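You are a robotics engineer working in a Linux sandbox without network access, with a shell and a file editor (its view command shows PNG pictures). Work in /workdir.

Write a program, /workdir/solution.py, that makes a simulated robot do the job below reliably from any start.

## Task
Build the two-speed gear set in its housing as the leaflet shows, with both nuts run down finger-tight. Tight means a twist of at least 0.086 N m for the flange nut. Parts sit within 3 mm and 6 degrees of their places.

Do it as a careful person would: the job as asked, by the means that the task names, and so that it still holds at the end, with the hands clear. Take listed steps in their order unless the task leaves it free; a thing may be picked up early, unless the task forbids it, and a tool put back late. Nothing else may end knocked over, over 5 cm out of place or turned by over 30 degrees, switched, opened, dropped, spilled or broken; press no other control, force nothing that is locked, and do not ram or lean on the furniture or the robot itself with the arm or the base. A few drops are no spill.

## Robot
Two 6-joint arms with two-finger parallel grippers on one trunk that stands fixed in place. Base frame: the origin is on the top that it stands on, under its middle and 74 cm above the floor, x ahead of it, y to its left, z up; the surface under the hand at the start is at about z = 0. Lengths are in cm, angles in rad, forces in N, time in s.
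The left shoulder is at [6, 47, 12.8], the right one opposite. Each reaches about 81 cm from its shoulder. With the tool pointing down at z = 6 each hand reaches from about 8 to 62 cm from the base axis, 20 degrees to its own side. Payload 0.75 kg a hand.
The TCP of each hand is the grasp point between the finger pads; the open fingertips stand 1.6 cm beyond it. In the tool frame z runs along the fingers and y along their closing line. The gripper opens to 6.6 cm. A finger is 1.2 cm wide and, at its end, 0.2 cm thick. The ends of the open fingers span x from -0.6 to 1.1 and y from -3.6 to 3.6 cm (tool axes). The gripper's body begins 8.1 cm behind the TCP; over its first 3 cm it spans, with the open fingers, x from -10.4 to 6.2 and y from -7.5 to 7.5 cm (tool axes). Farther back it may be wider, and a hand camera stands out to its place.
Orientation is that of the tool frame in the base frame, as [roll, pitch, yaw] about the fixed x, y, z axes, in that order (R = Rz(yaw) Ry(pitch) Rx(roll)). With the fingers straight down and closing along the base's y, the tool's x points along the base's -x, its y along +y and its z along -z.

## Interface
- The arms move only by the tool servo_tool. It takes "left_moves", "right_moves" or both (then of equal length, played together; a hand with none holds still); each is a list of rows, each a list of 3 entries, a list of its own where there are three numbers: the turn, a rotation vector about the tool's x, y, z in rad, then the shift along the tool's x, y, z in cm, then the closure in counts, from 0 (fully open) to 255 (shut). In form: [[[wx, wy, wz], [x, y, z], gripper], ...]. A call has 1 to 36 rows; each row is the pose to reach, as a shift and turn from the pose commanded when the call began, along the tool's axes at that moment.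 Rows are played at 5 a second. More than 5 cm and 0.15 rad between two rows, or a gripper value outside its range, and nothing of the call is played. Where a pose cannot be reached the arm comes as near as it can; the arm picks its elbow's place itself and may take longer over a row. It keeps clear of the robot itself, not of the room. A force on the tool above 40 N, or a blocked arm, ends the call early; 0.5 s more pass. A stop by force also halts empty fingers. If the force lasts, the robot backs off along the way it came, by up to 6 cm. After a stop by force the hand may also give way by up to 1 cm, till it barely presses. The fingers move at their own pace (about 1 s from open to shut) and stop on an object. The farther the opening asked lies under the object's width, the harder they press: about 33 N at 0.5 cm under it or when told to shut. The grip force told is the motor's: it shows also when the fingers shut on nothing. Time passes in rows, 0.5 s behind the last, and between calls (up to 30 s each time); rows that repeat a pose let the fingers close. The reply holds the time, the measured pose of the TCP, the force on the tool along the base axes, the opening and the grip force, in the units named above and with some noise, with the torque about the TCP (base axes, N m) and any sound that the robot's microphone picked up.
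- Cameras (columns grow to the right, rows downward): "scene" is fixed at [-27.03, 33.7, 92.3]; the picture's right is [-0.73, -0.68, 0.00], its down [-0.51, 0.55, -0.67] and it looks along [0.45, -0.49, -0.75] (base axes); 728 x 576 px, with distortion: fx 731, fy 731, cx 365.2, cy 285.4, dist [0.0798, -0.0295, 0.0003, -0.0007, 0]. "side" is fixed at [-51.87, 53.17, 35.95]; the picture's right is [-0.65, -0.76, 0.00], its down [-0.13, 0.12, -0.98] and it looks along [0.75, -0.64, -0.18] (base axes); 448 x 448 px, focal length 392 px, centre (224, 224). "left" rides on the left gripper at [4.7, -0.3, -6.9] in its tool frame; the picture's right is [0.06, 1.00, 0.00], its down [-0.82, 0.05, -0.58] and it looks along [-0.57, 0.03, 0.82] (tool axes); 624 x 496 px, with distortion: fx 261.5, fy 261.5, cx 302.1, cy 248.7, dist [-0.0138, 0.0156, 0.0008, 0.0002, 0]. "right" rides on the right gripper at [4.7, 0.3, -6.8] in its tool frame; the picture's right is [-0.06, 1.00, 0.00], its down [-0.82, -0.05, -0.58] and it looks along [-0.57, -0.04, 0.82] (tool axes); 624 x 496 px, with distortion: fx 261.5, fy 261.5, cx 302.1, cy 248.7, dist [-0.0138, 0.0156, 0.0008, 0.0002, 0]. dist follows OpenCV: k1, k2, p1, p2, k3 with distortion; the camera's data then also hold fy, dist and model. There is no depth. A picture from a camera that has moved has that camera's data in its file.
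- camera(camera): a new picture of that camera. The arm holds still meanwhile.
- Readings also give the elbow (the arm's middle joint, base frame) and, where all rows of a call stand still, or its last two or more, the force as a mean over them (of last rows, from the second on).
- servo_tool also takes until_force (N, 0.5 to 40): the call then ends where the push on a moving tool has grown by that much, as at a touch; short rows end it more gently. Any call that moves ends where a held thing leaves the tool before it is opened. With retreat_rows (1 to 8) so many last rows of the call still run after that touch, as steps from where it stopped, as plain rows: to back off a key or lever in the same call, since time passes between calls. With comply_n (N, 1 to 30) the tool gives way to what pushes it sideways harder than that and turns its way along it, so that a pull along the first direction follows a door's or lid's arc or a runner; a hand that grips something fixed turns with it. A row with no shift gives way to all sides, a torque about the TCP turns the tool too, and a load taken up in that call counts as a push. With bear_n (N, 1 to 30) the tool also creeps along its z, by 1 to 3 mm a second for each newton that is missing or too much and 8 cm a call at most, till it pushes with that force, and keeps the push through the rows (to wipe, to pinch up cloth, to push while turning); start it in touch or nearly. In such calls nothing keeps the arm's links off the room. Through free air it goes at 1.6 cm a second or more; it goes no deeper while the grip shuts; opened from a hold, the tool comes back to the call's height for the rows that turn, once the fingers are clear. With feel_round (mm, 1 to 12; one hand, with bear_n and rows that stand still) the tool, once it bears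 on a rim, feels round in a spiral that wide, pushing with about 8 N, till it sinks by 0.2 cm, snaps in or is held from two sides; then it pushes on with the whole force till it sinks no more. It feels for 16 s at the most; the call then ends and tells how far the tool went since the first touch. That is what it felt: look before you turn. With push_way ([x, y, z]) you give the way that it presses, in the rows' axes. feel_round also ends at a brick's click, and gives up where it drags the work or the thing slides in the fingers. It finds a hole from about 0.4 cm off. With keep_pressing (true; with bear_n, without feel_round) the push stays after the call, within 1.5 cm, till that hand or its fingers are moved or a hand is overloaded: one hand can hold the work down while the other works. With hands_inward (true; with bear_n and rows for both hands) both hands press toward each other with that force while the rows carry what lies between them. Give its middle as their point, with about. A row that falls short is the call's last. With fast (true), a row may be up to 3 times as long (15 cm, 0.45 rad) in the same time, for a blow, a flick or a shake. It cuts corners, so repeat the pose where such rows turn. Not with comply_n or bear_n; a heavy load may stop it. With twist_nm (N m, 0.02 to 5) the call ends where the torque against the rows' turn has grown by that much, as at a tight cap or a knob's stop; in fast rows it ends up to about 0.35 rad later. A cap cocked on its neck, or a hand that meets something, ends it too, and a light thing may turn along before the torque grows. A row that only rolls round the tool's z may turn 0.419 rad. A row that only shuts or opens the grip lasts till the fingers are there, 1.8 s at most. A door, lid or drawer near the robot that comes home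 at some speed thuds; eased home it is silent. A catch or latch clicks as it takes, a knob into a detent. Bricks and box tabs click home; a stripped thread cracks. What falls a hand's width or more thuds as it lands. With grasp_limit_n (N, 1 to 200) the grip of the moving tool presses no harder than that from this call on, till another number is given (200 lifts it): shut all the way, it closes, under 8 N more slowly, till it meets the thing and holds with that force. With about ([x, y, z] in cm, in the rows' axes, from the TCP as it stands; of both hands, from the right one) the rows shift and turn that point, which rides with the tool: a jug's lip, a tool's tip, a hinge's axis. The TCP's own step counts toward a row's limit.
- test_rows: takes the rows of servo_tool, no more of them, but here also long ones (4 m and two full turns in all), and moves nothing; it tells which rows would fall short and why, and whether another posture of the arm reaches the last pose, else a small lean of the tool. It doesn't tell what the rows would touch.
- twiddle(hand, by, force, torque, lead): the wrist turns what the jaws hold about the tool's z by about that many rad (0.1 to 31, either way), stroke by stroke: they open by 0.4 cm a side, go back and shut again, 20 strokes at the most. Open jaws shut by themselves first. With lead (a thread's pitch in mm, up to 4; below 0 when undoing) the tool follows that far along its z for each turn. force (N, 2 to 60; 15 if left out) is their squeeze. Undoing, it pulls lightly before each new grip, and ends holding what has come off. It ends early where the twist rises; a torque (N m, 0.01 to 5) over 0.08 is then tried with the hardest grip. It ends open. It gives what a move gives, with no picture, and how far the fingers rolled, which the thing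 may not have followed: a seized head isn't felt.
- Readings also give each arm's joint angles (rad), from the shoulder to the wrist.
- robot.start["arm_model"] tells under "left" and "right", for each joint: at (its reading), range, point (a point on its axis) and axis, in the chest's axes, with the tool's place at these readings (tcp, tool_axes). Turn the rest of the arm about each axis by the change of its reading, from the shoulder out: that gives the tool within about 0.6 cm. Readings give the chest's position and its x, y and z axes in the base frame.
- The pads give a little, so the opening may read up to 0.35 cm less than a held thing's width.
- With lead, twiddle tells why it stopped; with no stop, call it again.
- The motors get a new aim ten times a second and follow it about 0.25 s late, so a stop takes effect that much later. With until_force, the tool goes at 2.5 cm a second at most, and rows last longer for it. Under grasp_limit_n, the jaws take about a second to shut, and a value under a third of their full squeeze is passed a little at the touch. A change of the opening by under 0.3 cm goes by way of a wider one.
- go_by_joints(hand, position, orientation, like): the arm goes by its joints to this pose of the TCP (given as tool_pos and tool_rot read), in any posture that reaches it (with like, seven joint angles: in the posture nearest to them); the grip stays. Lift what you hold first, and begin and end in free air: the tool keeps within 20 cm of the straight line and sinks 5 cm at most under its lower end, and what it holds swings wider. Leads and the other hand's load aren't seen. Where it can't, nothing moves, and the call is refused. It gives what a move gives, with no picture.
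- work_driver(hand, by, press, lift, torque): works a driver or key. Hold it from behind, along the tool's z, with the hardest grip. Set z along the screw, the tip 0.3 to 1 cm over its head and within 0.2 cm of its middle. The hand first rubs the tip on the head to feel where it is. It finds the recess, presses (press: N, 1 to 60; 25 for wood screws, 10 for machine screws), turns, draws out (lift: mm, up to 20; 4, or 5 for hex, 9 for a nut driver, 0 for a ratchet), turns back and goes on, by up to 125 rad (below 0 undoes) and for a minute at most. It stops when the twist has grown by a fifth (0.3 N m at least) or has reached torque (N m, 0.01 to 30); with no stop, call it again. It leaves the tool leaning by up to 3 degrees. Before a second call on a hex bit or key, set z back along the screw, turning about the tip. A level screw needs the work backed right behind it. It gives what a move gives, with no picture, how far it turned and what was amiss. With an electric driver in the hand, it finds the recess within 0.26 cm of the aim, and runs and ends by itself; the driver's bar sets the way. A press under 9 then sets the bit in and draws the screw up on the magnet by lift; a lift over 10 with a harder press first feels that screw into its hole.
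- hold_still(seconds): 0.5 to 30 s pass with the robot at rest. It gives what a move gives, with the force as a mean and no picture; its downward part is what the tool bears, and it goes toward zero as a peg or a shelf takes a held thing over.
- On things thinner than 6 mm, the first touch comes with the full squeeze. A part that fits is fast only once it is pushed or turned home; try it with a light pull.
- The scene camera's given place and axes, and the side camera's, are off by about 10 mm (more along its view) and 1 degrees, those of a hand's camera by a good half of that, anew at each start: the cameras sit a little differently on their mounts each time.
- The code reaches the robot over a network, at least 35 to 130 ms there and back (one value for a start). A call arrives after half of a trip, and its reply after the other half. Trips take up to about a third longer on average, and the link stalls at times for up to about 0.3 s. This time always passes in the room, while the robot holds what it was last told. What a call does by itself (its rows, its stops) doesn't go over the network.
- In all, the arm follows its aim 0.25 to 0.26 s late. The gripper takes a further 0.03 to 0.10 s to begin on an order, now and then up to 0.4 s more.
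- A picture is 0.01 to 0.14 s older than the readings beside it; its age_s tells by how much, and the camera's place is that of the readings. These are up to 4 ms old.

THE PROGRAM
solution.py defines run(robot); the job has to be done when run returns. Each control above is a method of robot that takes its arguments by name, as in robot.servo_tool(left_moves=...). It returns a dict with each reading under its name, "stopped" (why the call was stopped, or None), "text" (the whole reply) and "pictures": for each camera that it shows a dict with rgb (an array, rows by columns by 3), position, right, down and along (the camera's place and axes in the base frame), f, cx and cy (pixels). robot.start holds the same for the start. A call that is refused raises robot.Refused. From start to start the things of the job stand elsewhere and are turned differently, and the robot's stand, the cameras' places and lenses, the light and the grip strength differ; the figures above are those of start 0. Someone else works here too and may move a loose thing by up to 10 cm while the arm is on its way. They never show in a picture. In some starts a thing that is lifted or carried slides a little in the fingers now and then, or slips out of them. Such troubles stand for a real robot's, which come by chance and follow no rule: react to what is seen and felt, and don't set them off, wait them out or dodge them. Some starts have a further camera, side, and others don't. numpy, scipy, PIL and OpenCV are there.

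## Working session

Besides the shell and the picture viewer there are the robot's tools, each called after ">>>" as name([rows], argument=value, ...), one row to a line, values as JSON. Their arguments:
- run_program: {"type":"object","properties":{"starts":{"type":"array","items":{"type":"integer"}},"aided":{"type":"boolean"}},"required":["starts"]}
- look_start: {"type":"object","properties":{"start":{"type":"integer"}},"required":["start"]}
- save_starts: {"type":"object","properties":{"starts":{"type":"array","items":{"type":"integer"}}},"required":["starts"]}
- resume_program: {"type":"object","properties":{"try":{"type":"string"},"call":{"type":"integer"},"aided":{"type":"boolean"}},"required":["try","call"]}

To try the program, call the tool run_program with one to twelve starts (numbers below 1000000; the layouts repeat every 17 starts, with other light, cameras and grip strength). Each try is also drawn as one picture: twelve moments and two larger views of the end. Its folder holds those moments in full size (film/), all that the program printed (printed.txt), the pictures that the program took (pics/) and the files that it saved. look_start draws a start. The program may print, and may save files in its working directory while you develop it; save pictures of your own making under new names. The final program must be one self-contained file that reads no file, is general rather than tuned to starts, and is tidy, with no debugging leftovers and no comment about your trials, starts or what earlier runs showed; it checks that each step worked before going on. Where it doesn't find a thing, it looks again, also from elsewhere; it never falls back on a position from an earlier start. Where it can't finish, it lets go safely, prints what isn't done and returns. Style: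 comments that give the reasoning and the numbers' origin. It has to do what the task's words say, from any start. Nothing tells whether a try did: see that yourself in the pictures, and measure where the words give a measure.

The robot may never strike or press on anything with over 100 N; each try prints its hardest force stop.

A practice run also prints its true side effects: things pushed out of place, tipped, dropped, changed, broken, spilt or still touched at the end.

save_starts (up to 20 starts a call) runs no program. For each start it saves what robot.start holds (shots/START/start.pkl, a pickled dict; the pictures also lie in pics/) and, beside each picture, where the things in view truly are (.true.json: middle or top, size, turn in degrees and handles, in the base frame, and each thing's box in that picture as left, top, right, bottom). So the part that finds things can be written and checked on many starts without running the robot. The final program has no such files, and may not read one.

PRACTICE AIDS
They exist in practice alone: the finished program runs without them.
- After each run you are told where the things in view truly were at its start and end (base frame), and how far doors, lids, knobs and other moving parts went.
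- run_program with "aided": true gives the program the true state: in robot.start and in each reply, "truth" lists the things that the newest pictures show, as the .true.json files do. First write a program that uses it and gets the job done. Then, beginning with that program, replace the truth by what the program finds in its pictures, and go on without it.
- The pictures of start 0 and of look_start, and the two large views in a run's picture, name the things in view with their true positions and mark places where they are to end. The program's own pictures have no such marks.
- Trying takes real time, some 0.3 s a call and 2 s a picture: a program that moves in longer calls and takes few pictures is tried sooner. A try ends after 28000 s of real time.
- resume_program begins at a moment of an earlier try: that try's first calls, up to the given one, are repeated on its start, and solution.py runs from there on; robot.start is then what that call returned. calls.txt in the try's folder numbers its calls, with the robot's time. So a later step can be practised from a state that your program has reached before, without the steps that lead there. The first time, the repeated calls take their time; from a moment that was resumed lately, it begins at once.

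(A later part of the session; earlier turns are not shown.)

View /workdir/v/a.png

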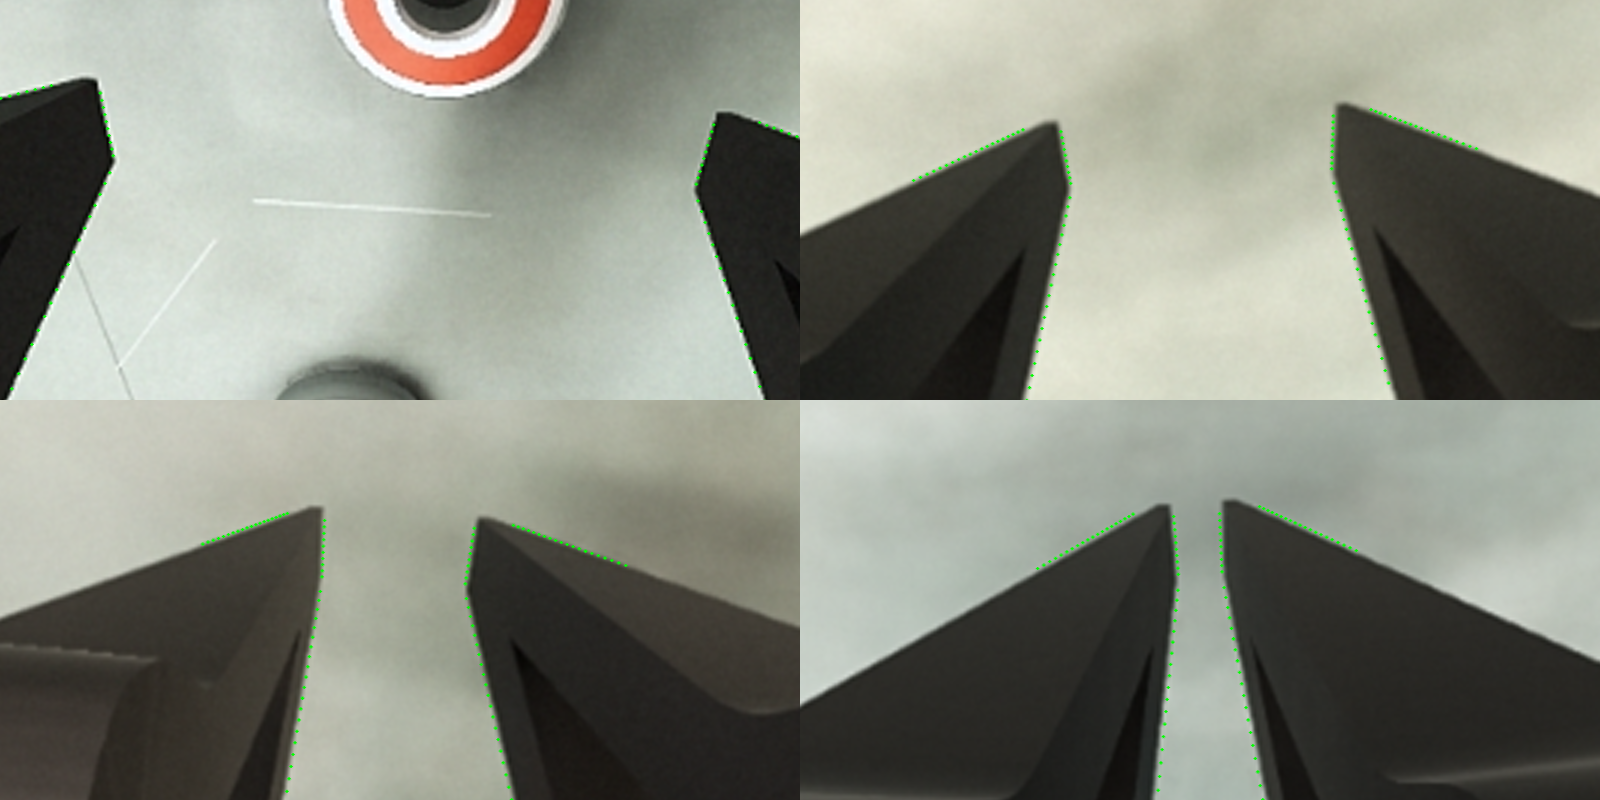

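```bash
cd /workdir && ls -la . src dev runs && cat src/a_geom.py src/b_shape.py
```

```text
.:
total 52
drwxr-xr-x  9 agent agent 4096 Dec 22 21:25 .
drwxr-xr-x 22 root  root  4096 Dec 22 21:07 ..
drwxr-xr-x  3 agent agent 4096 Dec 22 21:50 dev
-rw-r--r--  1 agent agent  494 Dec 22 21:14 mont.py
drwxr-xr-x  2 agent agent 4096 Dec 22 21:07 pics
drwxr-xr-x 10 agent agent 4096 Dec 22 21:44 runs
drwxr-xr-x 19 agent agent 4096 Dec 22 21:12 shots
-rw-r--r--  1 agent agent 1412 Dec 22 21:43 solution.py
drwxr-xr-x  2 agent agent 4096 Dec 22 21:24 src
drwxr-xr-x  3 agent agent 4096 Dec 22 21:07 start0
-rw-r--r--  1 agent agent 1766 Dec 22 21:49 t.py
-rw-r--r--  1 agent agent 1190 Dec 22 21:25 t2.py
drwxr-xr-x  2 agent agent 4096 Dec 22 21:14 v

dev:
total 420
drwxr-xr-x 3 agent agent   4096 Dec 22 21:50 .
drwxr-xr-x 9 agent agent   4096 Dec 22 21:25 ..
drwxr-xr-x 2 agent agent   4096 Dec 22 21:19 __pycache__
-rw-r--r-- 1 agent agent   1804 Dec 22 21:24 ba.py
-rw-r--r-- 1 agent agent 364490 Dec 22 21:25 ba1.pkl
-rw-r--r-- 1 agent agent   4339 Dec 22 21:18 base.py
-rw-r--r-- 1 agent agent   1672 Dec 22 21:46 cal0.py
-rw-r--r-- 1 agent agent    834 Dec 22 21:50 fing.pkl
-rw-r--r-- 1 agent agent   1199 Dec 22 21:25 hmodel.py
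-rw-r--r-- 1 agent agent    705 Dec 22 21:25 kin.py
-rw-r--r-- 1 agent agent    494 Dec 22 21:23 mont.py
-rw-r--r-- 1 agent agent  12282 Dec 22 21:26 pred.pkl
-rw-r--r-- 1 agent agent   4541 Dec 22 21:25 vis0.py

runs:
total 40
drwxr-xr-x 10 agent agent 4096 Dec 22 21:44 .
drwxr-xr-x  9 agent agent 4096 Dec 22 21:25 ..
drwxr-xr-x  4 agent agent 4096 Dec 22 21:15 002_start0
drwxr-xr-x  4 agent agent 4096 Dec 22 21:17 003_start1
drwxr-xr-x  4 agent agent 4096 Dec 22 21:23 004_start22
drwxr-xr-x  4 agent agent 4096 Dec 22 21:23 004_start5
drwxr-xr-x  4 agent agent 4096 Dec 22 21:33 005_start6
drwxr-xr-x  4 agent agent 4096 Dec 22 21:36 006_start6
drwxr-xr-x  4 agent agent 4096 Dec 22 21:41 007_start6
drwxr-xr-x  4 agent agent 4096 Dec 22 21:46 008_start5

src:
total 20
drwxr-xr-x 2 agent agent 4096 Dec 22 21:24 .
drwxr-xr-x 9 agent agent 4096 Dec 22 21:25 ..
-rw-r--r-- 1 agent agent 1449 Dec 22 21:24 a_geom.py
-rw-r--r-- 1 agent agent 4567 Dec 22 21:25 b_shape.py
import itertools

import cv2
import numpy as np
from scipy.spatial.transform import Rotation

# ---------------------------------------------------------------------------
# Poses: 4 x 4 matrices, cm and rad
# ---------------------------------------------------------------------------

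norm, inv = np.linalg.norm, np.linalg.inv
UP = np.array([0.0, 0.0, 1.0])


def shift(x=0.0, y=0.0, z=0.0):
    m = np.eye(4)
    m[:3, 3] = x, y, z
    return m


def turn(vector):
    m = np.eye(4)
    m[:3, :3] = cv2.Rodrigues(np.array(vector, float))[0]
    return m


def turn_y(angle):
    return turn([0, angle, 0])


def turn_z(angle):
    return turn([0, 0, angle])


def rotvec(m):
    return Rotation.from_matrix(m[..., :3, :3]).as_rotvec()


def step(six):
    """The small move [shift, rotation vector] as a pose."""
    return shift(*six[:3]) @ turn(six[3:])


def between(a, b):
    """The move, in a's axes, that takes pose a to pose b."""
    m = inv(a) @ b
    return np.concatenate([m[..., :3, 3], rotvec(m)], -1)


def carry(pose, points):
    return np.asarray(points, float) @ pose[:3, :3].T + pose[:3, 3]


def yaw_of(pose):
    return np.arctan2(pose[1, 0] - pose[0, 1], pose[0, 0] + pose[1, 1])


def tilt_of(pose):
    return np.arccos(np.clip(pose[2, 2], -1, 1))


def wrap(angle, period=2 * np.pi):
    return (angle + period / 2) % period - period / 2


def unit(v):
    return v / np.maximum(norm(v, axis=-1, keepdims=True), 1e-9)


# ---------------------------------------------------------------------------
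# Shapes: every part is a stack of flat outlines drawn out along its z
# ---------------------------------------------------------------------------

def circle(radius, x=0.0, y=0.0, corners=48):
    a = np.arange(corners) * 2 * np.pi / corners
    return np.c_[x + radius * np.cos(a), y + radius * np.sin(a)]


def hexagon(flats, x=0.0, y=0.0):
    return circle(flats / np.sqrt(3), x, y, 6)


def box(x0, x1, y0, y1, radius=0.01):
    a = np.linspace(0, np.pi / 2, 5)
    middles = [(x1 - radius, y1 - radius), (x0 + radius, y1 - radius),
               (x0 + radius, y0 + radius), (x1 - radius, y0 + radius)]
    return np.vstack([m + radius * np.c_[np.cos(a + k * np.pi / 2), np.sin(a + k * np.pi / 2)]
                      for k, m in enumerate(middles)])


def along(outline, count):
    """Evenly spread points of a closed outline and its directions there."""
    sides = np.roll(outline, -1, 0) - outline
    ends = np.r_[0, np.cumsum(norm(sides, axis=1))]
    at = (np.arange(count) + 0.5) * ends[-1] / count
    i = np.searchsorted(ends, at) - 1
    return outline[i] + unit(sides[i]) * (at - ends[i])[:, None], unit(sides[i])


class Slab:
    """An outline with holes between two heights; it hides what lies behind."""
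    CELL = 0.025

    def __init__(self, outline, z0, z1, holes=()):
        self.outline = outline
        self.low = np.r_[outline.min(0), z0]
        self.high = np.r_[outline.max(0), z1]
        size = ((self.high - self.low)[1::-1] / self.CELL).astype(int) + 2
        self.filled = np.zeros(size, np.uint8)
        for line, value in [(outline, 1)] + [(hole, 0) for hole in holes]:
            cells = np.rint((line - self.low[:2]) / self.CELL).astype(np.int32)
            cv2.fillPoly(self.filled, [cells], value)

    def blocks(self, points, eye):
        ray = eye - points
        ray[ray == 0] = 1e-9
        a, b = (self.low - points) / ray, (self.high - points) / ray
        # The first millimetre of a ray is left out, or edges would hide themselves.
        enter = np.maximum(np.minimum(a, b).max(1), 0.1 / norm(ray, axis=1))
        leave = np.minimum(np.maximum(a, b).min(1), 1)
        hit = enter < leave
        if hit.any():
            t = np.linspace(enter[hit], leave[hit], 12)[..., None]
            cells = np.rint((points[hit] + t * ray[hit] - self.low) / self.CELL).astype(int)
            hit[hit] = self.filled[cells[..., 1], cells[..., 0]].any(0)
        return hit


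NEAR, FAR, ROUND = 1, -1, 0


class Shape:
    """Slabs, and the edges of them that show in a picture."""

    def __init__(self):
        self.slabs, self.walls = [], []
        self.points, self.ways, self.sides = np.zeros((0, 3)), np.zeros((0, 3)), np.zeros(0)

    def slab(self, outline, z0, z1, *holes):
        self.slabs.append(Slab(outline, z0, z1, holes))

    def rim(self, outline, z, count, side=ROUND, keep=None):
        """A level edge with the material on its left; side: which half of it shows well."""
        points, ways = along(outline, count)
        if keep:
            points, ways = points[keep(*points.T)], ways[keep(*points.T)]
        self.points = np.vstack([self.points, np.insert(points, 2, z, 1)])
        self.ways = np.vstack([self.ways, np.insert(ways, 2, 0, 1)])
        self.sides = np.r_[self.sides, np.full(len(points), side)]

    def wall(self, outline, z0, z1, count):
        """A convex upright wall: its two outermost lines depend on the viewer."""
        self.walls.append((outline, np.linspace(z0, z1, count + 2)[1:-1]))

    def edges(self, eye):
        """Edge points, their directions, their outward normals and which face the right way."""
        points, ways, outs = [self.points], [self.ways], [np.cross(self.ways, UP)]
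        facing = ((eye - self.points) * outs[0]).sum(1) * self.sides >= 0
        for outline, heights in self.walls:
            rays = (outline - eye[:2]) @ [1, 1j]
            bearing = np.angle(rays / rays.mean())
            for i in (bearing.argmin(), bearing.argmax()):
                repeat = np.ones((len(heights), 1))
                points.append(np.c_[repeat * outline[i], heights])
                ways.append(repeat * UP)
                outs.append(repeat * np.r_[unit(outline[i] - outline.mean(0)), 0])
                facing = np.r_[facing, np.ones(len(heights), bool)]
        return np.vstack(points), np.vstack(ways), np.vstack(outs), facing

    def hides(self, points, eye):
        return np.any([slab.blocks(points, eye) for slab in self.slabs], 0)
```

```bash
cd /workdir && cat dev/base.py dev/vis0.py dev/hmodel.py dev/kin.py
```

```text
import numpy as np, pickle, os, time, json, glob, cv2
from scipy.spatial.transform import Rotation as Rot
np.set_printoptions(precision=3,suppress=True,linewidth=170)
DOWN=np.diag([-1.,1,-1])
def Rz(a): c,s=np.cos(a),np.sin(a); return np.array([[c,-s,0],[s,c,0],[0,0,1.]])
def Ry(a): c,s=np.cos(a),np.sin(a); return np.array([[c,0,s],[0,1,0],[-s,0,c]])
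def Rx(a): c,s=np.cos(a),np.sin(a); return np.array([[1,0,0],[0,c,-s],[0,s,c]])
def T(R=np.eye(3),p=(0,0,0)):
    M=np.eye(4); M[:3,:3]=R; M[:3,3]=p; return M
inv=np.linalg.inv
SH={'left':np.array([6,47,12.8]),'right':np.array([6,-47,12.8])}
L1,L2,L3,OFF=30.585,30.0,19.975,0.19595
def fk(h,a):
    B=Rz(a[0]); F=B@Ry(a[1]+a[2]); R=F@Rz(a[3])@Ry(a[4])@Rz(a[5])
    return T(R,SH[h]+(B@Ry(a[1]+OFF))[:,2]*L1+F[:,2]*L2+R[:,2]*L3)
def ik(h,M):
    w=M[:3,3]-M[:3,2]*L3-SH[h]; d=np.linalg.norm(w)
    if d>L1+L2: return None
    a0=np.arctan2(w[1],w[0])
    up=np.arctan2(np.hypot(w[0],w[1]),w[2])-np.arccos((L1*L1+d*d-L2*L2)/(2*L1*d))
    el=np.arccos((d*d-L1*L1-L2*L2)/(2*L1*L2))
    W=(Rz(a0)@Ry(up+el)).T@M[:3,:3]
    return np.array([a0,up-OFF,el+OFF,np.arctan2(W[1,2],W[0,2]),np.arccos(np.clip(W[2,2],-1,1)),np.arctan2(W[2,1],-W[2,0])])
def pose(r,h): return T(Rot.from_euler('xyz',r[h+'_tool_rot']).as_matrix(),r[h+'_tool_pos'])
def joints(r,h):
    q=np.delete(np.array(r[h+'_joint angles'],float),2)
    return q*([-1,1,1,-1,1,-1] if h=='left' else 1)
class Log:
    def __init__(s,robot):
        s._r=robot; s.start=robot.start; s.Refused=robot.Refused; s._f=open('log.pkl','wb'); s.note={}; s._w('start',{},robot.start,0)
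    def _w(s,n,k,r,dt):
        r=dict(r); r['pictures']={c:dict(p,rgb=cv2.imencode('.png',p['rgb'])[1]) for c,p in r.get('pictures',{}).items()}
        pickle.dump(dict(name=n,args=k,reply=r,dt=dt,note=dict(s.note)),s._f); s._f.flush()
    def __getattr__(s,n):
        def f(**k):
            t=time.time(); r=getattr(s._r,n)(**k); s._w(n,k,r,time.time()-t); return r
        return f
def readlog(d):
    out=[]; f=open(glob.glob(f'/workdir/runs/{d}*/log.pkl')[0],'rb')
    while True:
        try: out.append(pickle.load(f))
        except EOFError: return out
def shots(d):
    out=[]; last=None
    for i,e in enumerate(readlog(d)):
        r=e['reply']
        if 'left_tool_pos' in r: last=r
        for c,p in r['pictures'].items():
            out.append(dict(p,rgb=cv2.imdecode(p['rgb'],1),cam=c,last=last,call=i,note=e['note'],truth=r.get('truth')))
    return out
class Bot:
    def __init__(s,robot):
        s.r=Log(robot); s.last=robot.start
        s.cmd={h:pose(s.last,h) for h in SH}; s.g={h:0 for h in SH}
    def path(s,h,Ms,g=None,**k):
        if g is not None: s.g[h]=g
        for i in range(0,len(Ms),20):
            part=Ms[i:i+20]
            D=[inv(s.cmd[h])@M for M in part]
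            rows=[[Rot.from_matrix(d[:3,:3]).as_rotvec().tolist(),d[:3,3].tolist(),s.g[h]] for d in D]
            s.r.note.update(h=h,cmd=part[-1])
            r=s.last=s.r.servo_tool(**{h+'_moves':rows},**k)
            s.cmd[h]=part[-1]
            if 'reach' in r['text'] or r['stopped']:
                s.cmd[h]=pose(r,h); print('!!',r['stopped'],[l for l in r['text'].split('\n') if not l.startswith(('left_','right_','chest'))]); break
        return r
    def go(s,h,M,g=None,v=4,hold=0,**k):
        A=s.cmd[h]; d=M[:3,3]-A[:3,3]
        a,b=ik(h,A),ik(h,M)
        if b is None: print('no ik',M[:3,3]); return
        sp=b[5]-a[5]-(b[0]-a[0])
        w=Rot.from_matrix(A[:3,:3].T@M[:3,:3]@Rz(-sp)).as_rotvec()
        n=int(max(np.linalg.norm(d)/v,(np.linalg.norm(w)+abs(sp))/0.14))+1
        Ms=[T(A[:3,:3]@Rot.from_rotvec(w*t).as_matrix()@Rz(sp*t),A[:3,3]+d*t) for t in np.arange(1,n+1)/n]
        return s.path(h,Ms+[M]*hold,g,**k)
    def cam(s,h): return s.r.camera(camera=h)['pictures'][h]
def tool(h,p,yaw=0,pitch=0,lean=0):
    "yaw relative to the radial direction; lean: outward"
    az=np.arctan2(p[1]-SH[h][1],p[0]-SH[h][0])
    return T(Rz(az)@Ry(-lean)@Rz(yaw)@Ry(-pitch)@DOWN,p)
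def ray(c,uv):
    K=np.array([[c['f'],0,c['cx']],[0,c.get('fy',c['f']),c['cy']],[0,0,1]])
    p=cv2.undistortPoints(np.array([[uv]],float),K,np.array(c.get('dist',np.zeros(5))))[0,0]
    return p[0]*np.array(c['right'])+p[1]*np.array(c['down'])+c['along']
def ground(c,uv,z=0):
    r=ray(c,uv); return c['position']+r*(z-c['position'][2])/r[2]
exec(open('/workdir/src/a_geom.py').read()+open('/workdir/src/b_shape.py').read())
class View:
    def __init__(s,pic):
        s.rgb=pic['rgb']; s.f=np.array([pic['f'],pic.get('fy',pic['f'])]); s.c=np.array([pic['cx'],pic['cy']]); s.dist=np.array(pic.get('dist',np.zeros(5)),float)
        s.pose=np.eye(4); s.pose[:3,:3]=Rotation.from_matrix(np.array([pic['right'],pic['down'],pic['along']]).T).as_matrix(); s.pose[:3,3]=pic['position']
        im=cv2.GaussianBlur(s.rgb.astype(np.float32),(0,0),0.7)
        s.im=im
        s.gx=cv2.Scharr(im,-1,1,0,scale=1/32); s.gy=cv2.Scharr(im,-1,0,1,scale=1/32)
        s.noise=np.median(norm(s.gx[::3,::3],axis=2))
        s.free=np.zeros(s.rgb.shape[:2],np.uint8); s.free[4:-4,4:-4]=1
    def px(s,P):
        z=np.maximum(P[...,2],0.3); x=P[...,0]/z; y=P[...,1]/z; r=np.minimum(x*x+y*y,4); k1,k2,p1,p2,k3=s.dist
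        g=1+r*(k1+r*(k2+r*k3))
        return np.stack([x*g+2*p1*x*y+p2*(r+2*x*x),y*g+p1*(r+2*y*y)+2*p2*x*y],-1)*s.f+s.c
    def at(s,im,p,how=cv2.INTER_LINEAR): return cv2.remap(im,p.astype(np.float32),None,how)
    def vis(s,shape,M,others=()):
        "M: shape in camera frame"
        eye=inv(M)[:3,3]; P,W,O,F=shape.edges(eye); C=carry(M,P)
        ok=(s.at(s.free,s.px(C)[None],cv2.INTER_NEAREST)[0]>0)&(C[:,2]>1)&F
        ok[ok]=~shape.hides((P+.05*O)[ok],eye)
        for o,N in others:
            Ni=inv(N); ok[ok]=~o.hides(carry(Ni,C[ok]),Ni[:3,3])
        return P,W,ok
    def proj(s,M,P,W):
        p=s.px(carry(M,P)); t=unit(s.px(carry(M,P+W*.02))-p)
        return p,np.c_[t[:,1],-t[:,0]]
    def strength(s,q,n):
        gx,gy=s.at(s.gx,q,cv2.INTER_CUBIC),s.at(s.gy,q,cv2.INTER_CUBIC)
        nx,ny=n[:,0,None,None],n[:,1,None,None]
        d=gx*nx+gy*ny
        return norm(d,axis=2),norm(gy*nx-gx*ny,axis=2),d.sum(2)
    def match(s,p,n,R):
        o=np.arange(-R-1,R+1.01,.5); a,b,d=s.strength(p[:,None]+n[:,None]*o[:,None],n)
        m=a[:,1:-1]; peak=(m>=a[:,:-2])&(m>a[:,2:])&(m>1.5*b[:,1:-1])&(m>3*s.noise+.5)
        sc=peak*np.sqrt(m)*np.exp(-(o[1:-1]/R)**2); i=sc.argmax(1)+1; k=np.arange(len(p))
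        l,c,r=a[k,i-1],a[k,i],a[k,i+1]
        return o[i]+.25*(r-l)/np.maximum(2*c-l-r,1e-6)*(sc.max(1)>0),(sc.max(1)>0)*c/(c+8*s.noise+3),np.sign(d[k,i])*c/(c+20)
    def jac(s,M,P,n):
        C=carry(M,P); g=np.c_[n*s.f/C[:,2:],np.zeros(len(P))]; g[:,2]=-(g[:,:2]*C[:,:2]).sum(1)/C[:,2]
        g=g@M[:3,:3]
        return np.c_[g,np.cross(P,g)]
    def fit(s,shape,M,sig,Rs=(6,4,3,2,2,1.5),others=(),M0=None):
        if M0 is None: M0=M
        L=np.diag(1/np.array(sig,float)**2)
        for R in Rs:
            P,W,ok=s.vis(shape,M,others); P,W=P[ok],W[ok]
            if len(P)<5: return M,0,L
            p,n=s.proj(M,P,W); e,w,_=s.match(p,n,R); J=s.jac(M,P,n); d=np.zeros(6)
            for _ in range(4):
                ww=w/(1+((e-J@d)/(.25*R))**2)/.5**2
                H=J.T@(J*ww[:,None]); d=np.linalg.solve(H+L,J.T@(ww*e)+L@between(M,M0))
            M=M@step(d)
        return M,np.mean((w>0)&(abs(e-J@d)<1)),H
    def search(s,shape,M,R,rolls=(0,),scales=(1,),yaws=(0,)):
        best=(-1,M); g=np.arange(-R,R+1,2.); O=np.stack(np.meshgrid(g,g),-1).reshape(-1,2)
        for r in rolls:
          for y in yaws:
            for sc in scales:
                N=turn(unit(M[:3,3])*r)@M@turn_z(y); N[:3,3]*=sc
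                P,W,ok=s.vis(shape,N); k=max(1,ok.sum()//150); P,W=P[ok][::k],W[ok][::k]
                if len(P)<5: continue
                p,n=s.proj(N,P,W); a,b,_=s.strength(p[:,None]+O,n)
                v=(np.maximum(a-b,0)/(a+8)).mean(0); i=v.argmax()
                if v[i]>best[0]:
                    c=unit(carry(N,P).mean(0)); c2=unit(c/c[2]+np.r_[O[i]/s.f,0])
                    best=(v[i],turn(np.cross(c,c2))@N)
        return best[1]
    def draw(s,items,k=2,crop=None):
        im=cv2.resize(s.rgb[...,::-1],None,fx=k,fy=k,interpolation=cv2.INTER_CUBIC)
        for shape,M in items:
            P,W,ok=s.vis(shape,M,[i for i in items if i[1] is not M])
            for p in s.px(carry(M,P[ok])): cv2.circle(im,tuple(np.rint(((p+.5)*k-.5)*16).astype(int)),16,(0,255,0),-1,cv2.LINE_AA,4)
        if crop:
            c=(s.px(carry(items[0][1],items[0][0].points)).mean(0)*k); im=cv2.getRectSubPix(im,(crop,crop),tuple(np.rint(c)+.5))
        return im
def fingermask(v,w=6.6):
    d=(6.6-w)*13.5
    for poly in ([(0,272),(205+d,188),(226+d,200),(226+d,235),(135+3*d,496),(0,496)],[(624,250),(395-d,188),(376-d,198),(376-d,235),(470-3*d,496),(624,496)]):
        cv2.fillPoly(v.free,[np.array(poly,np.int32)],0)
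from vis0 import *
HP=dict(bx=12.4,by=6.5,bx0=12.4,by0=6.5,bz0=0,bz=1.0,boltx=11.4,bolty=5.5,boltr=1.08,boltz=1.45,kx=9.6,ky0=-5,ky1=3.6,kz=2.4,kr=1.2,sx=2.07,pr=1.7,stx=7.8,plr=1.05,plz=8.55,str_=.48,stz=10.5,sttr=.4,rx=5.47,ry=-3.4,rr=.96,rz=5.55,rh=.425)
def housing(bx,by,bx0,by0,bz0,bz,boltx,bolty,boltr,boltz,kx,ky0,ky1,kz,kr,sx,pr,stx,plr,plz,str_,stz,sttr,rx,ry,rr,rz,rh,solid=True):
    s=Shape()
    if not solid: s.slab=lambda *a:None
    o=box(-bx,bx,-by,by); s.rim(o,bz,160,FAR)
    o=box(-bx0,bx0,-by0,by0); s.slab(o*.995,bz0,bz); s.rim(o,bz0,160,NEAR)
    o=box(-kx,kx,ky0,ky1,kr); s.slab(o,bz,kz); s.rim(o,kz,140)
    for a in (-1,1):
        for b in (-1,1):
            s.rim(hexagon(boltr)[::-1,::-1]+[a*boltx,b*bolty],boltz,12,FAR)
            s.rim(hexagon(boltr)[::-1,::-1]+[a*boltx,b*bolty],bz,12,NEAR)
        s.rim(circle(pr,a*sx),kz,36)
        o=circle(plr,a*stx); s.slab(o,kz,plz); s.rim(o,plz,24); s.wall(o,plz-2.5,plz,6)
        o=circle(str_,a*stx); s.slab(o,plz,stz); s.rim(circle(sttr,a*stx),stz,16,FAR); s.rim(o,plz,16,NEAR); s.wall(o,plz,stz,8)
    o=circle(rr,rx,ry); s.slab(o,kz,rz); s.rim(o,rz,24); s.wall(o,kz,rz,6); s.rim(circle(rh,rx,ry),rz,16)
    return s
from vis0 import *
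from base import SH,L1,L2,L3,OFF,ik,pose,joints,fk,Rz,Ry
from scipy.optimize import least_squares
def chain(h,a):
    F=[shift(*SH[h])@turn_z(a[0])]
    F.append(F[-1]@turn_y(a[1]+OFF))
    F.append(F[-1]@shift(z=L1)@turn_y(a[2]-OFF))
    F.append(F[-1]@shift(z=20)@turn_z(a[3]))
    F.append(F[-1]@shift(z=10)@turn_y(a[4]))
    F.append(F[-1]@turn_z(a[5]))
    return F,F[-1]@shift(z=L3)
AX=[2,1,1,2,1,2]
def torque(h,a):
    F,_=chain(h,a)
    masses=[(1,.93,[-1.2,0,20.7]),(2,.4,[0,0,10.5]),(3,.45,[0,0,5]),(4,.15,[0,0,4.7]),(5,.75,[-1,0,11])]
    return np.array([sum(np.cross(carry(F[k],c)-F[j][:3,3],[0,0,-.0981*m])@F[j][:3,AX[j]] for k,m,c in masses if k>=j) for j in range(6)])
```

```bash
cd /workdir && cat dev/cal0.py solution.py dev/mont.py; ls dev v | head -150
```

```text
from base import *; from kin import *
par,D=pickle.load(open('/workdir/dev/ba1.pkl','rb'))
Hw=shift(31,0,.31)@turn_z(-np.pi/2)
CAL={}
for g in dict.fromkeys(d[0] for d in D):
    h='left' if 'left' in g else 'right'; E=[d for d in D if d[0]==g]
    X=inv(pose(E[0][1],h))@E[0][3]; X=X@step(np.mean([between(X,inv(pose(d[1],h))@d[3]) for d in E],0))
    A=np.array([ik(h,d[3]@inv(X)) for d in E]); tau=np.array([torque(h,a) for a in A])
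    C=[Hw@inv(d[4]) for d in E]
    def cams(x): return [chain(h,a+x[:6]+x[6:12]*t)[1]@X@step(x[12:18]) for a,t in zip(A,tau)]
    Z=shift(z=15)
    def res(x): return np.array([between(m@Z,c@Z) for m,c in zip(cams(x),C)])
    def f(x): return np.r_[(res(x)/[.05,.05,.05,.003,.003,.003]).ravel(),x[:6]/.05,x[6:12]/.02,x[12:15]/.4,x[15:18]/.01]
    x=least_squares(f,np.zeros(18),loss='soft_l1').x
    CAL[g]=(X,x)
def calviews(run):
    V=[]
    for s in shots(run):
        v=View(s); v.s=s; h=s['cam']; v.group='004_'+run.split('_')[1]+h
        if h in SH:
            X,x=CAL[v.group]; a=ik(h,v.pose@inv(X)); v.X=X@step(x[12:]); v.pose=chain(h,a+x[:6]+x[6:12]*torque(h,a))[1]@v.X
            fingermask(v,s['last'][h+'_grip_width'])
        V.append(v)
    return V
def rect(v,M,w,h,k=100,grid=.5):
    X,Y=np.meshgrid(np.arange(-w*k/2,w*k/2+1)/k,-np.arange(-h*k/2,h*k/2+1)/k)
    im=cv2.remap(v.rgb[...,::-1],v.px(carry(inv(v.pose)@M,np.dstack([X,Y,X*0]))).astype('f4'),None,cv2.INTER_CUBIC)
    for x in np.arange(-20,20,grid):
        for y in np.arange(-20,20,grid):
            cv2.circle(im,(int(round((x+w/2)*k)),int(round((h/2-y)*k))),2 if x%1==0 and y%1==0 else 1,(0,0,255) if x==0 or y==0 else (0,200,0),-1)
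    return im
import sys; sys.path.insert(0,'/workdir/dev')
from base import *
def run(robot):
    b=Bot(robot)
    for h in SH: b.cmd[h]=T(DOWN,b.cmd[h][:3,3]+[0,0,.85])
    home={h:tool(h,[30,SH[h][1],26]) for h in SH}
    for h in SH: b.go(h,home[h])
    def look(h,p,az,pitch,d,side=0,what=None):
        R=Rz(az)@Ry(-pitch)@DOWN
        M=T(R,p)@T(p=[side,0,-d])
        b.r.note['what']=what
        b.go(h,T(p=[0,0,8])@M); b.go(h,M); b.cam(h); b.go(h,T(p=[0,0,8])@M)
    h='left'
    for y in (27.5,22.5,17.5):
        look(h,[41,y,7],-.3,.5,8,0,'rack')
        look(h,[41,y,10],-.3,0,4,0,'rack')
        look(h,[41,y,10],-.3,0,4,-3.5,'rack')
    look(h,[31.9,29.6,2],-.3,0,4,-2,'sgear')
    look(h,[39,-.8,3],-1.2,0.2,5,0,'sleeve')
    b.go(h,tool(h,[27,12,20]))
    h='right'
    look(h,[20.5,-35.1,3],-.9,0.4,4,1,'fork')
    look(h,[29.4,-29,3],.6,0.5,4,1,'collar')
    look(h,[44.8,-10.1,3],.6,0.5,3,1,'nut')
    look(h,[44.4,-2.9,3.5],.9,0.2,3,-2,'sgear2')
    b.go(h,T(p=[0,0,4])@b.cmd[h])
    b.go(h,T(Rz(np.pi/2)@Ry(-np.pi/2+.3)@DOWN,[27,-8,29]))
    b.r.note['what']='grip'
    for a in (0,-45,-90,-180):
        b.go('left',T(Rz(np.radians(a))@DOWN,[27,12,20])); b.cam('right')
    b.go('left',T(Rz(np.radians(-90))@DOWN,[27,12,20]),g=245); b.cam('right')
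    b.go('left',T(Rz(np.radians(-90))@DOWN,[27,0,24]),g=120); b.cam('right')
    b.go('left',T(Rz(np.radians(-0))@DOWN,[27,2,24]),g=245); b.cam('right')
import cv2, numpy as np, sys
def mont(ims, cols, out=None):
    h=max(i.shape[0] for i in ims); w=max(i.shape[1] for i in ims)
    rows=(len(ims)+cols-1)//cols
    M=np.zeros((rows*h,cols*w,3),np.uint8)
    for k,i in enumerate(ims):
        if i.ndim==2: i=np.dstack([i]*3)
        M[k//cols*h:k//cols*h+i.shape[0],k%cols*w:k%cols*w+i.shape[1]]=i
    if out: cv2.imwrite(out,M)
    return M
if __name__=='__main__':
    mont([cv2.imread(f) for f in sys.argv[3:]],int(sys.argv[2]),sys.argv[1])
dev:
__pycache__
ba.py
ba1.pkl
base.py
cal0.py
fing.pkl
hmodel.py
kin.py
mont.py
pred.pkl
vis0.py

v:
a.png
b.png
```

View /workdir/start0/pics/000_scene.png

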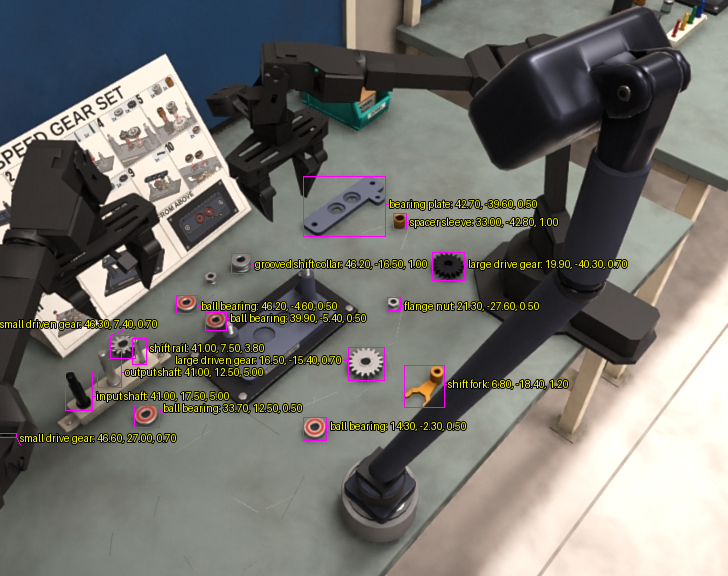

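```bash
cd /workdir && ls shots/0 shots/0/pics runs/004_start5 runs/004_start5/pics | head -100; python -c "
import json,glob
for s in range(17):
    T={}
    for f in sorted(glob.glob(f'shots/{s}/pics/*.true.json')):
        d=json.load(open(f))
        if s==0 and 'scene' in f: print(json.dumps(d)[:1500])
"
```

```text
runs/004_start5:
calls.txt
film
film.png
log.pkl
pics
printed.txt
solution.py

runs/004_start5/pics:
000_left.json
000_left.png
000_right.json
000_right.png
000_scene.json
000_scene.png
000_side.json
000_side.png
003_scene.json
003_scene.png
008_left.json
008_left.png
010_left.json
010_left.png
012_left.json
012_left.png
015_left.json
015_left.png
017_left.json
017_left.png
019_left.json
019_left.png
022_left.json
022_left.png
024_left.json
024_left.png
026_left.json
026_left.png
029_left.json
029_left.png
031_left.json
031_left.png
034_left.json
034_left.png
036_left.json
036_left.png
038_left.json
038_left.png
041_left.json
041_left.png
043_left.json
043_left.png
046_left.json
046_left.png
048_left.json
048_left.png
051_left.json
051_left.png
054_left.json
054_left.png
056_left.json
056_left.png
059_left.json
059_left.png
064_left.json
064_left.png
066_left.json
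066_left.png
068_left.json
068_left.png
073_left.json
073_left.png
075_left.json
075_left.png
078_left.json
078_left.png
084_left.json
084_left.png
086_left.json
086_left.png
088_left.json
088_left.png
090_left.json
090_left.png
093_left.json
093_left.png
095_left.json
095_left.png
099_right.json
099_right.png
101_right.json
101_right.png
103_right.json
103_right.png
106_right.json
106_right.png
108_right.json
108_right.png
110_right.json
110_right.png
{"time_s": 0.0, "things": [{"name": "ball bearing", "centre": [33.7, 12.5, 0.5], "size": [3.2, 3.2, 1.0], "yaw": 6.0, "tilt": 0, "foot_top_z": [0.0, 1.0], "box": [134, 405, 159, 427]}, {"name": "ball bearing", "centre": [39.9, -5.4, 0.5], "size": [3.2, 3.2, 1.0], "yaw": 167.0, "tilt": 0, "foot_top_z": [0.0, 1.0], "box": [205, 312, 226, 330]}, {"name": "ball bearing", "centre": [46.2, -4.6, 0.5], "size": [3.2, 3.2, 1.0], "yaw": -174.0, "tilt": 0, "foot_top_z": [0.0, 1.0], "box": [176, 295, 197, 313]}, {"name": "ball bearing", "centre": [14.3, -2.3, 0.5], "size": [3.2, 3.2, 1.0], "yaw": 70.0, "tilt": 0, "foot_top_z": [0.0, 1.0], "box": [303, 417, 326, 440]}, {"name": "input shaft", "centre": [41.0, 17.5, 5.0], "size": [2.0, 2.0, 8.2], "yaw": -25.0, "tilt": 0, "foot_top_z": [0.9, 9.1], "box": [65, 371, 92, 410]}, {"name": "output shaft", "centre": [41.0, 12.5, 5.0], "size": [2.0, 2.0, 8.2], "yaw": -12.0, "tilt": 0, "foot_top_z": [0.9, 9.1], "box": [97, 349, 121, 387]}, {"name": "small drive gear", "centre": [46.6, 27.0, 0.7], "size": [3.8, 3.8, 1.4], "yaw": -127.0, "tilt": 0, "foot_top_z": [0.0, 1.4], "box": [-7, 433, 16, 437]}, {"name": "large driven gear", "centre": [16.5, -15.4, 0.7], "size": [5.4, 5.4, 1.4], "yaw": -79.0, "tilt": 0, "foot_top_z": [0.0, 1.4], "box": [348, 347, 384, 380]}, {"name": "large drive gear", "centre":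 [19.9, -40.3, 0.7], "size": [5.4, 5.4, 1.4], "yaw": 95.0, "tilt": 0, "foot_top_z": [0.0, 1.4], "box": [432, 252, 464, 280]}, {"name": "small driven gea
```

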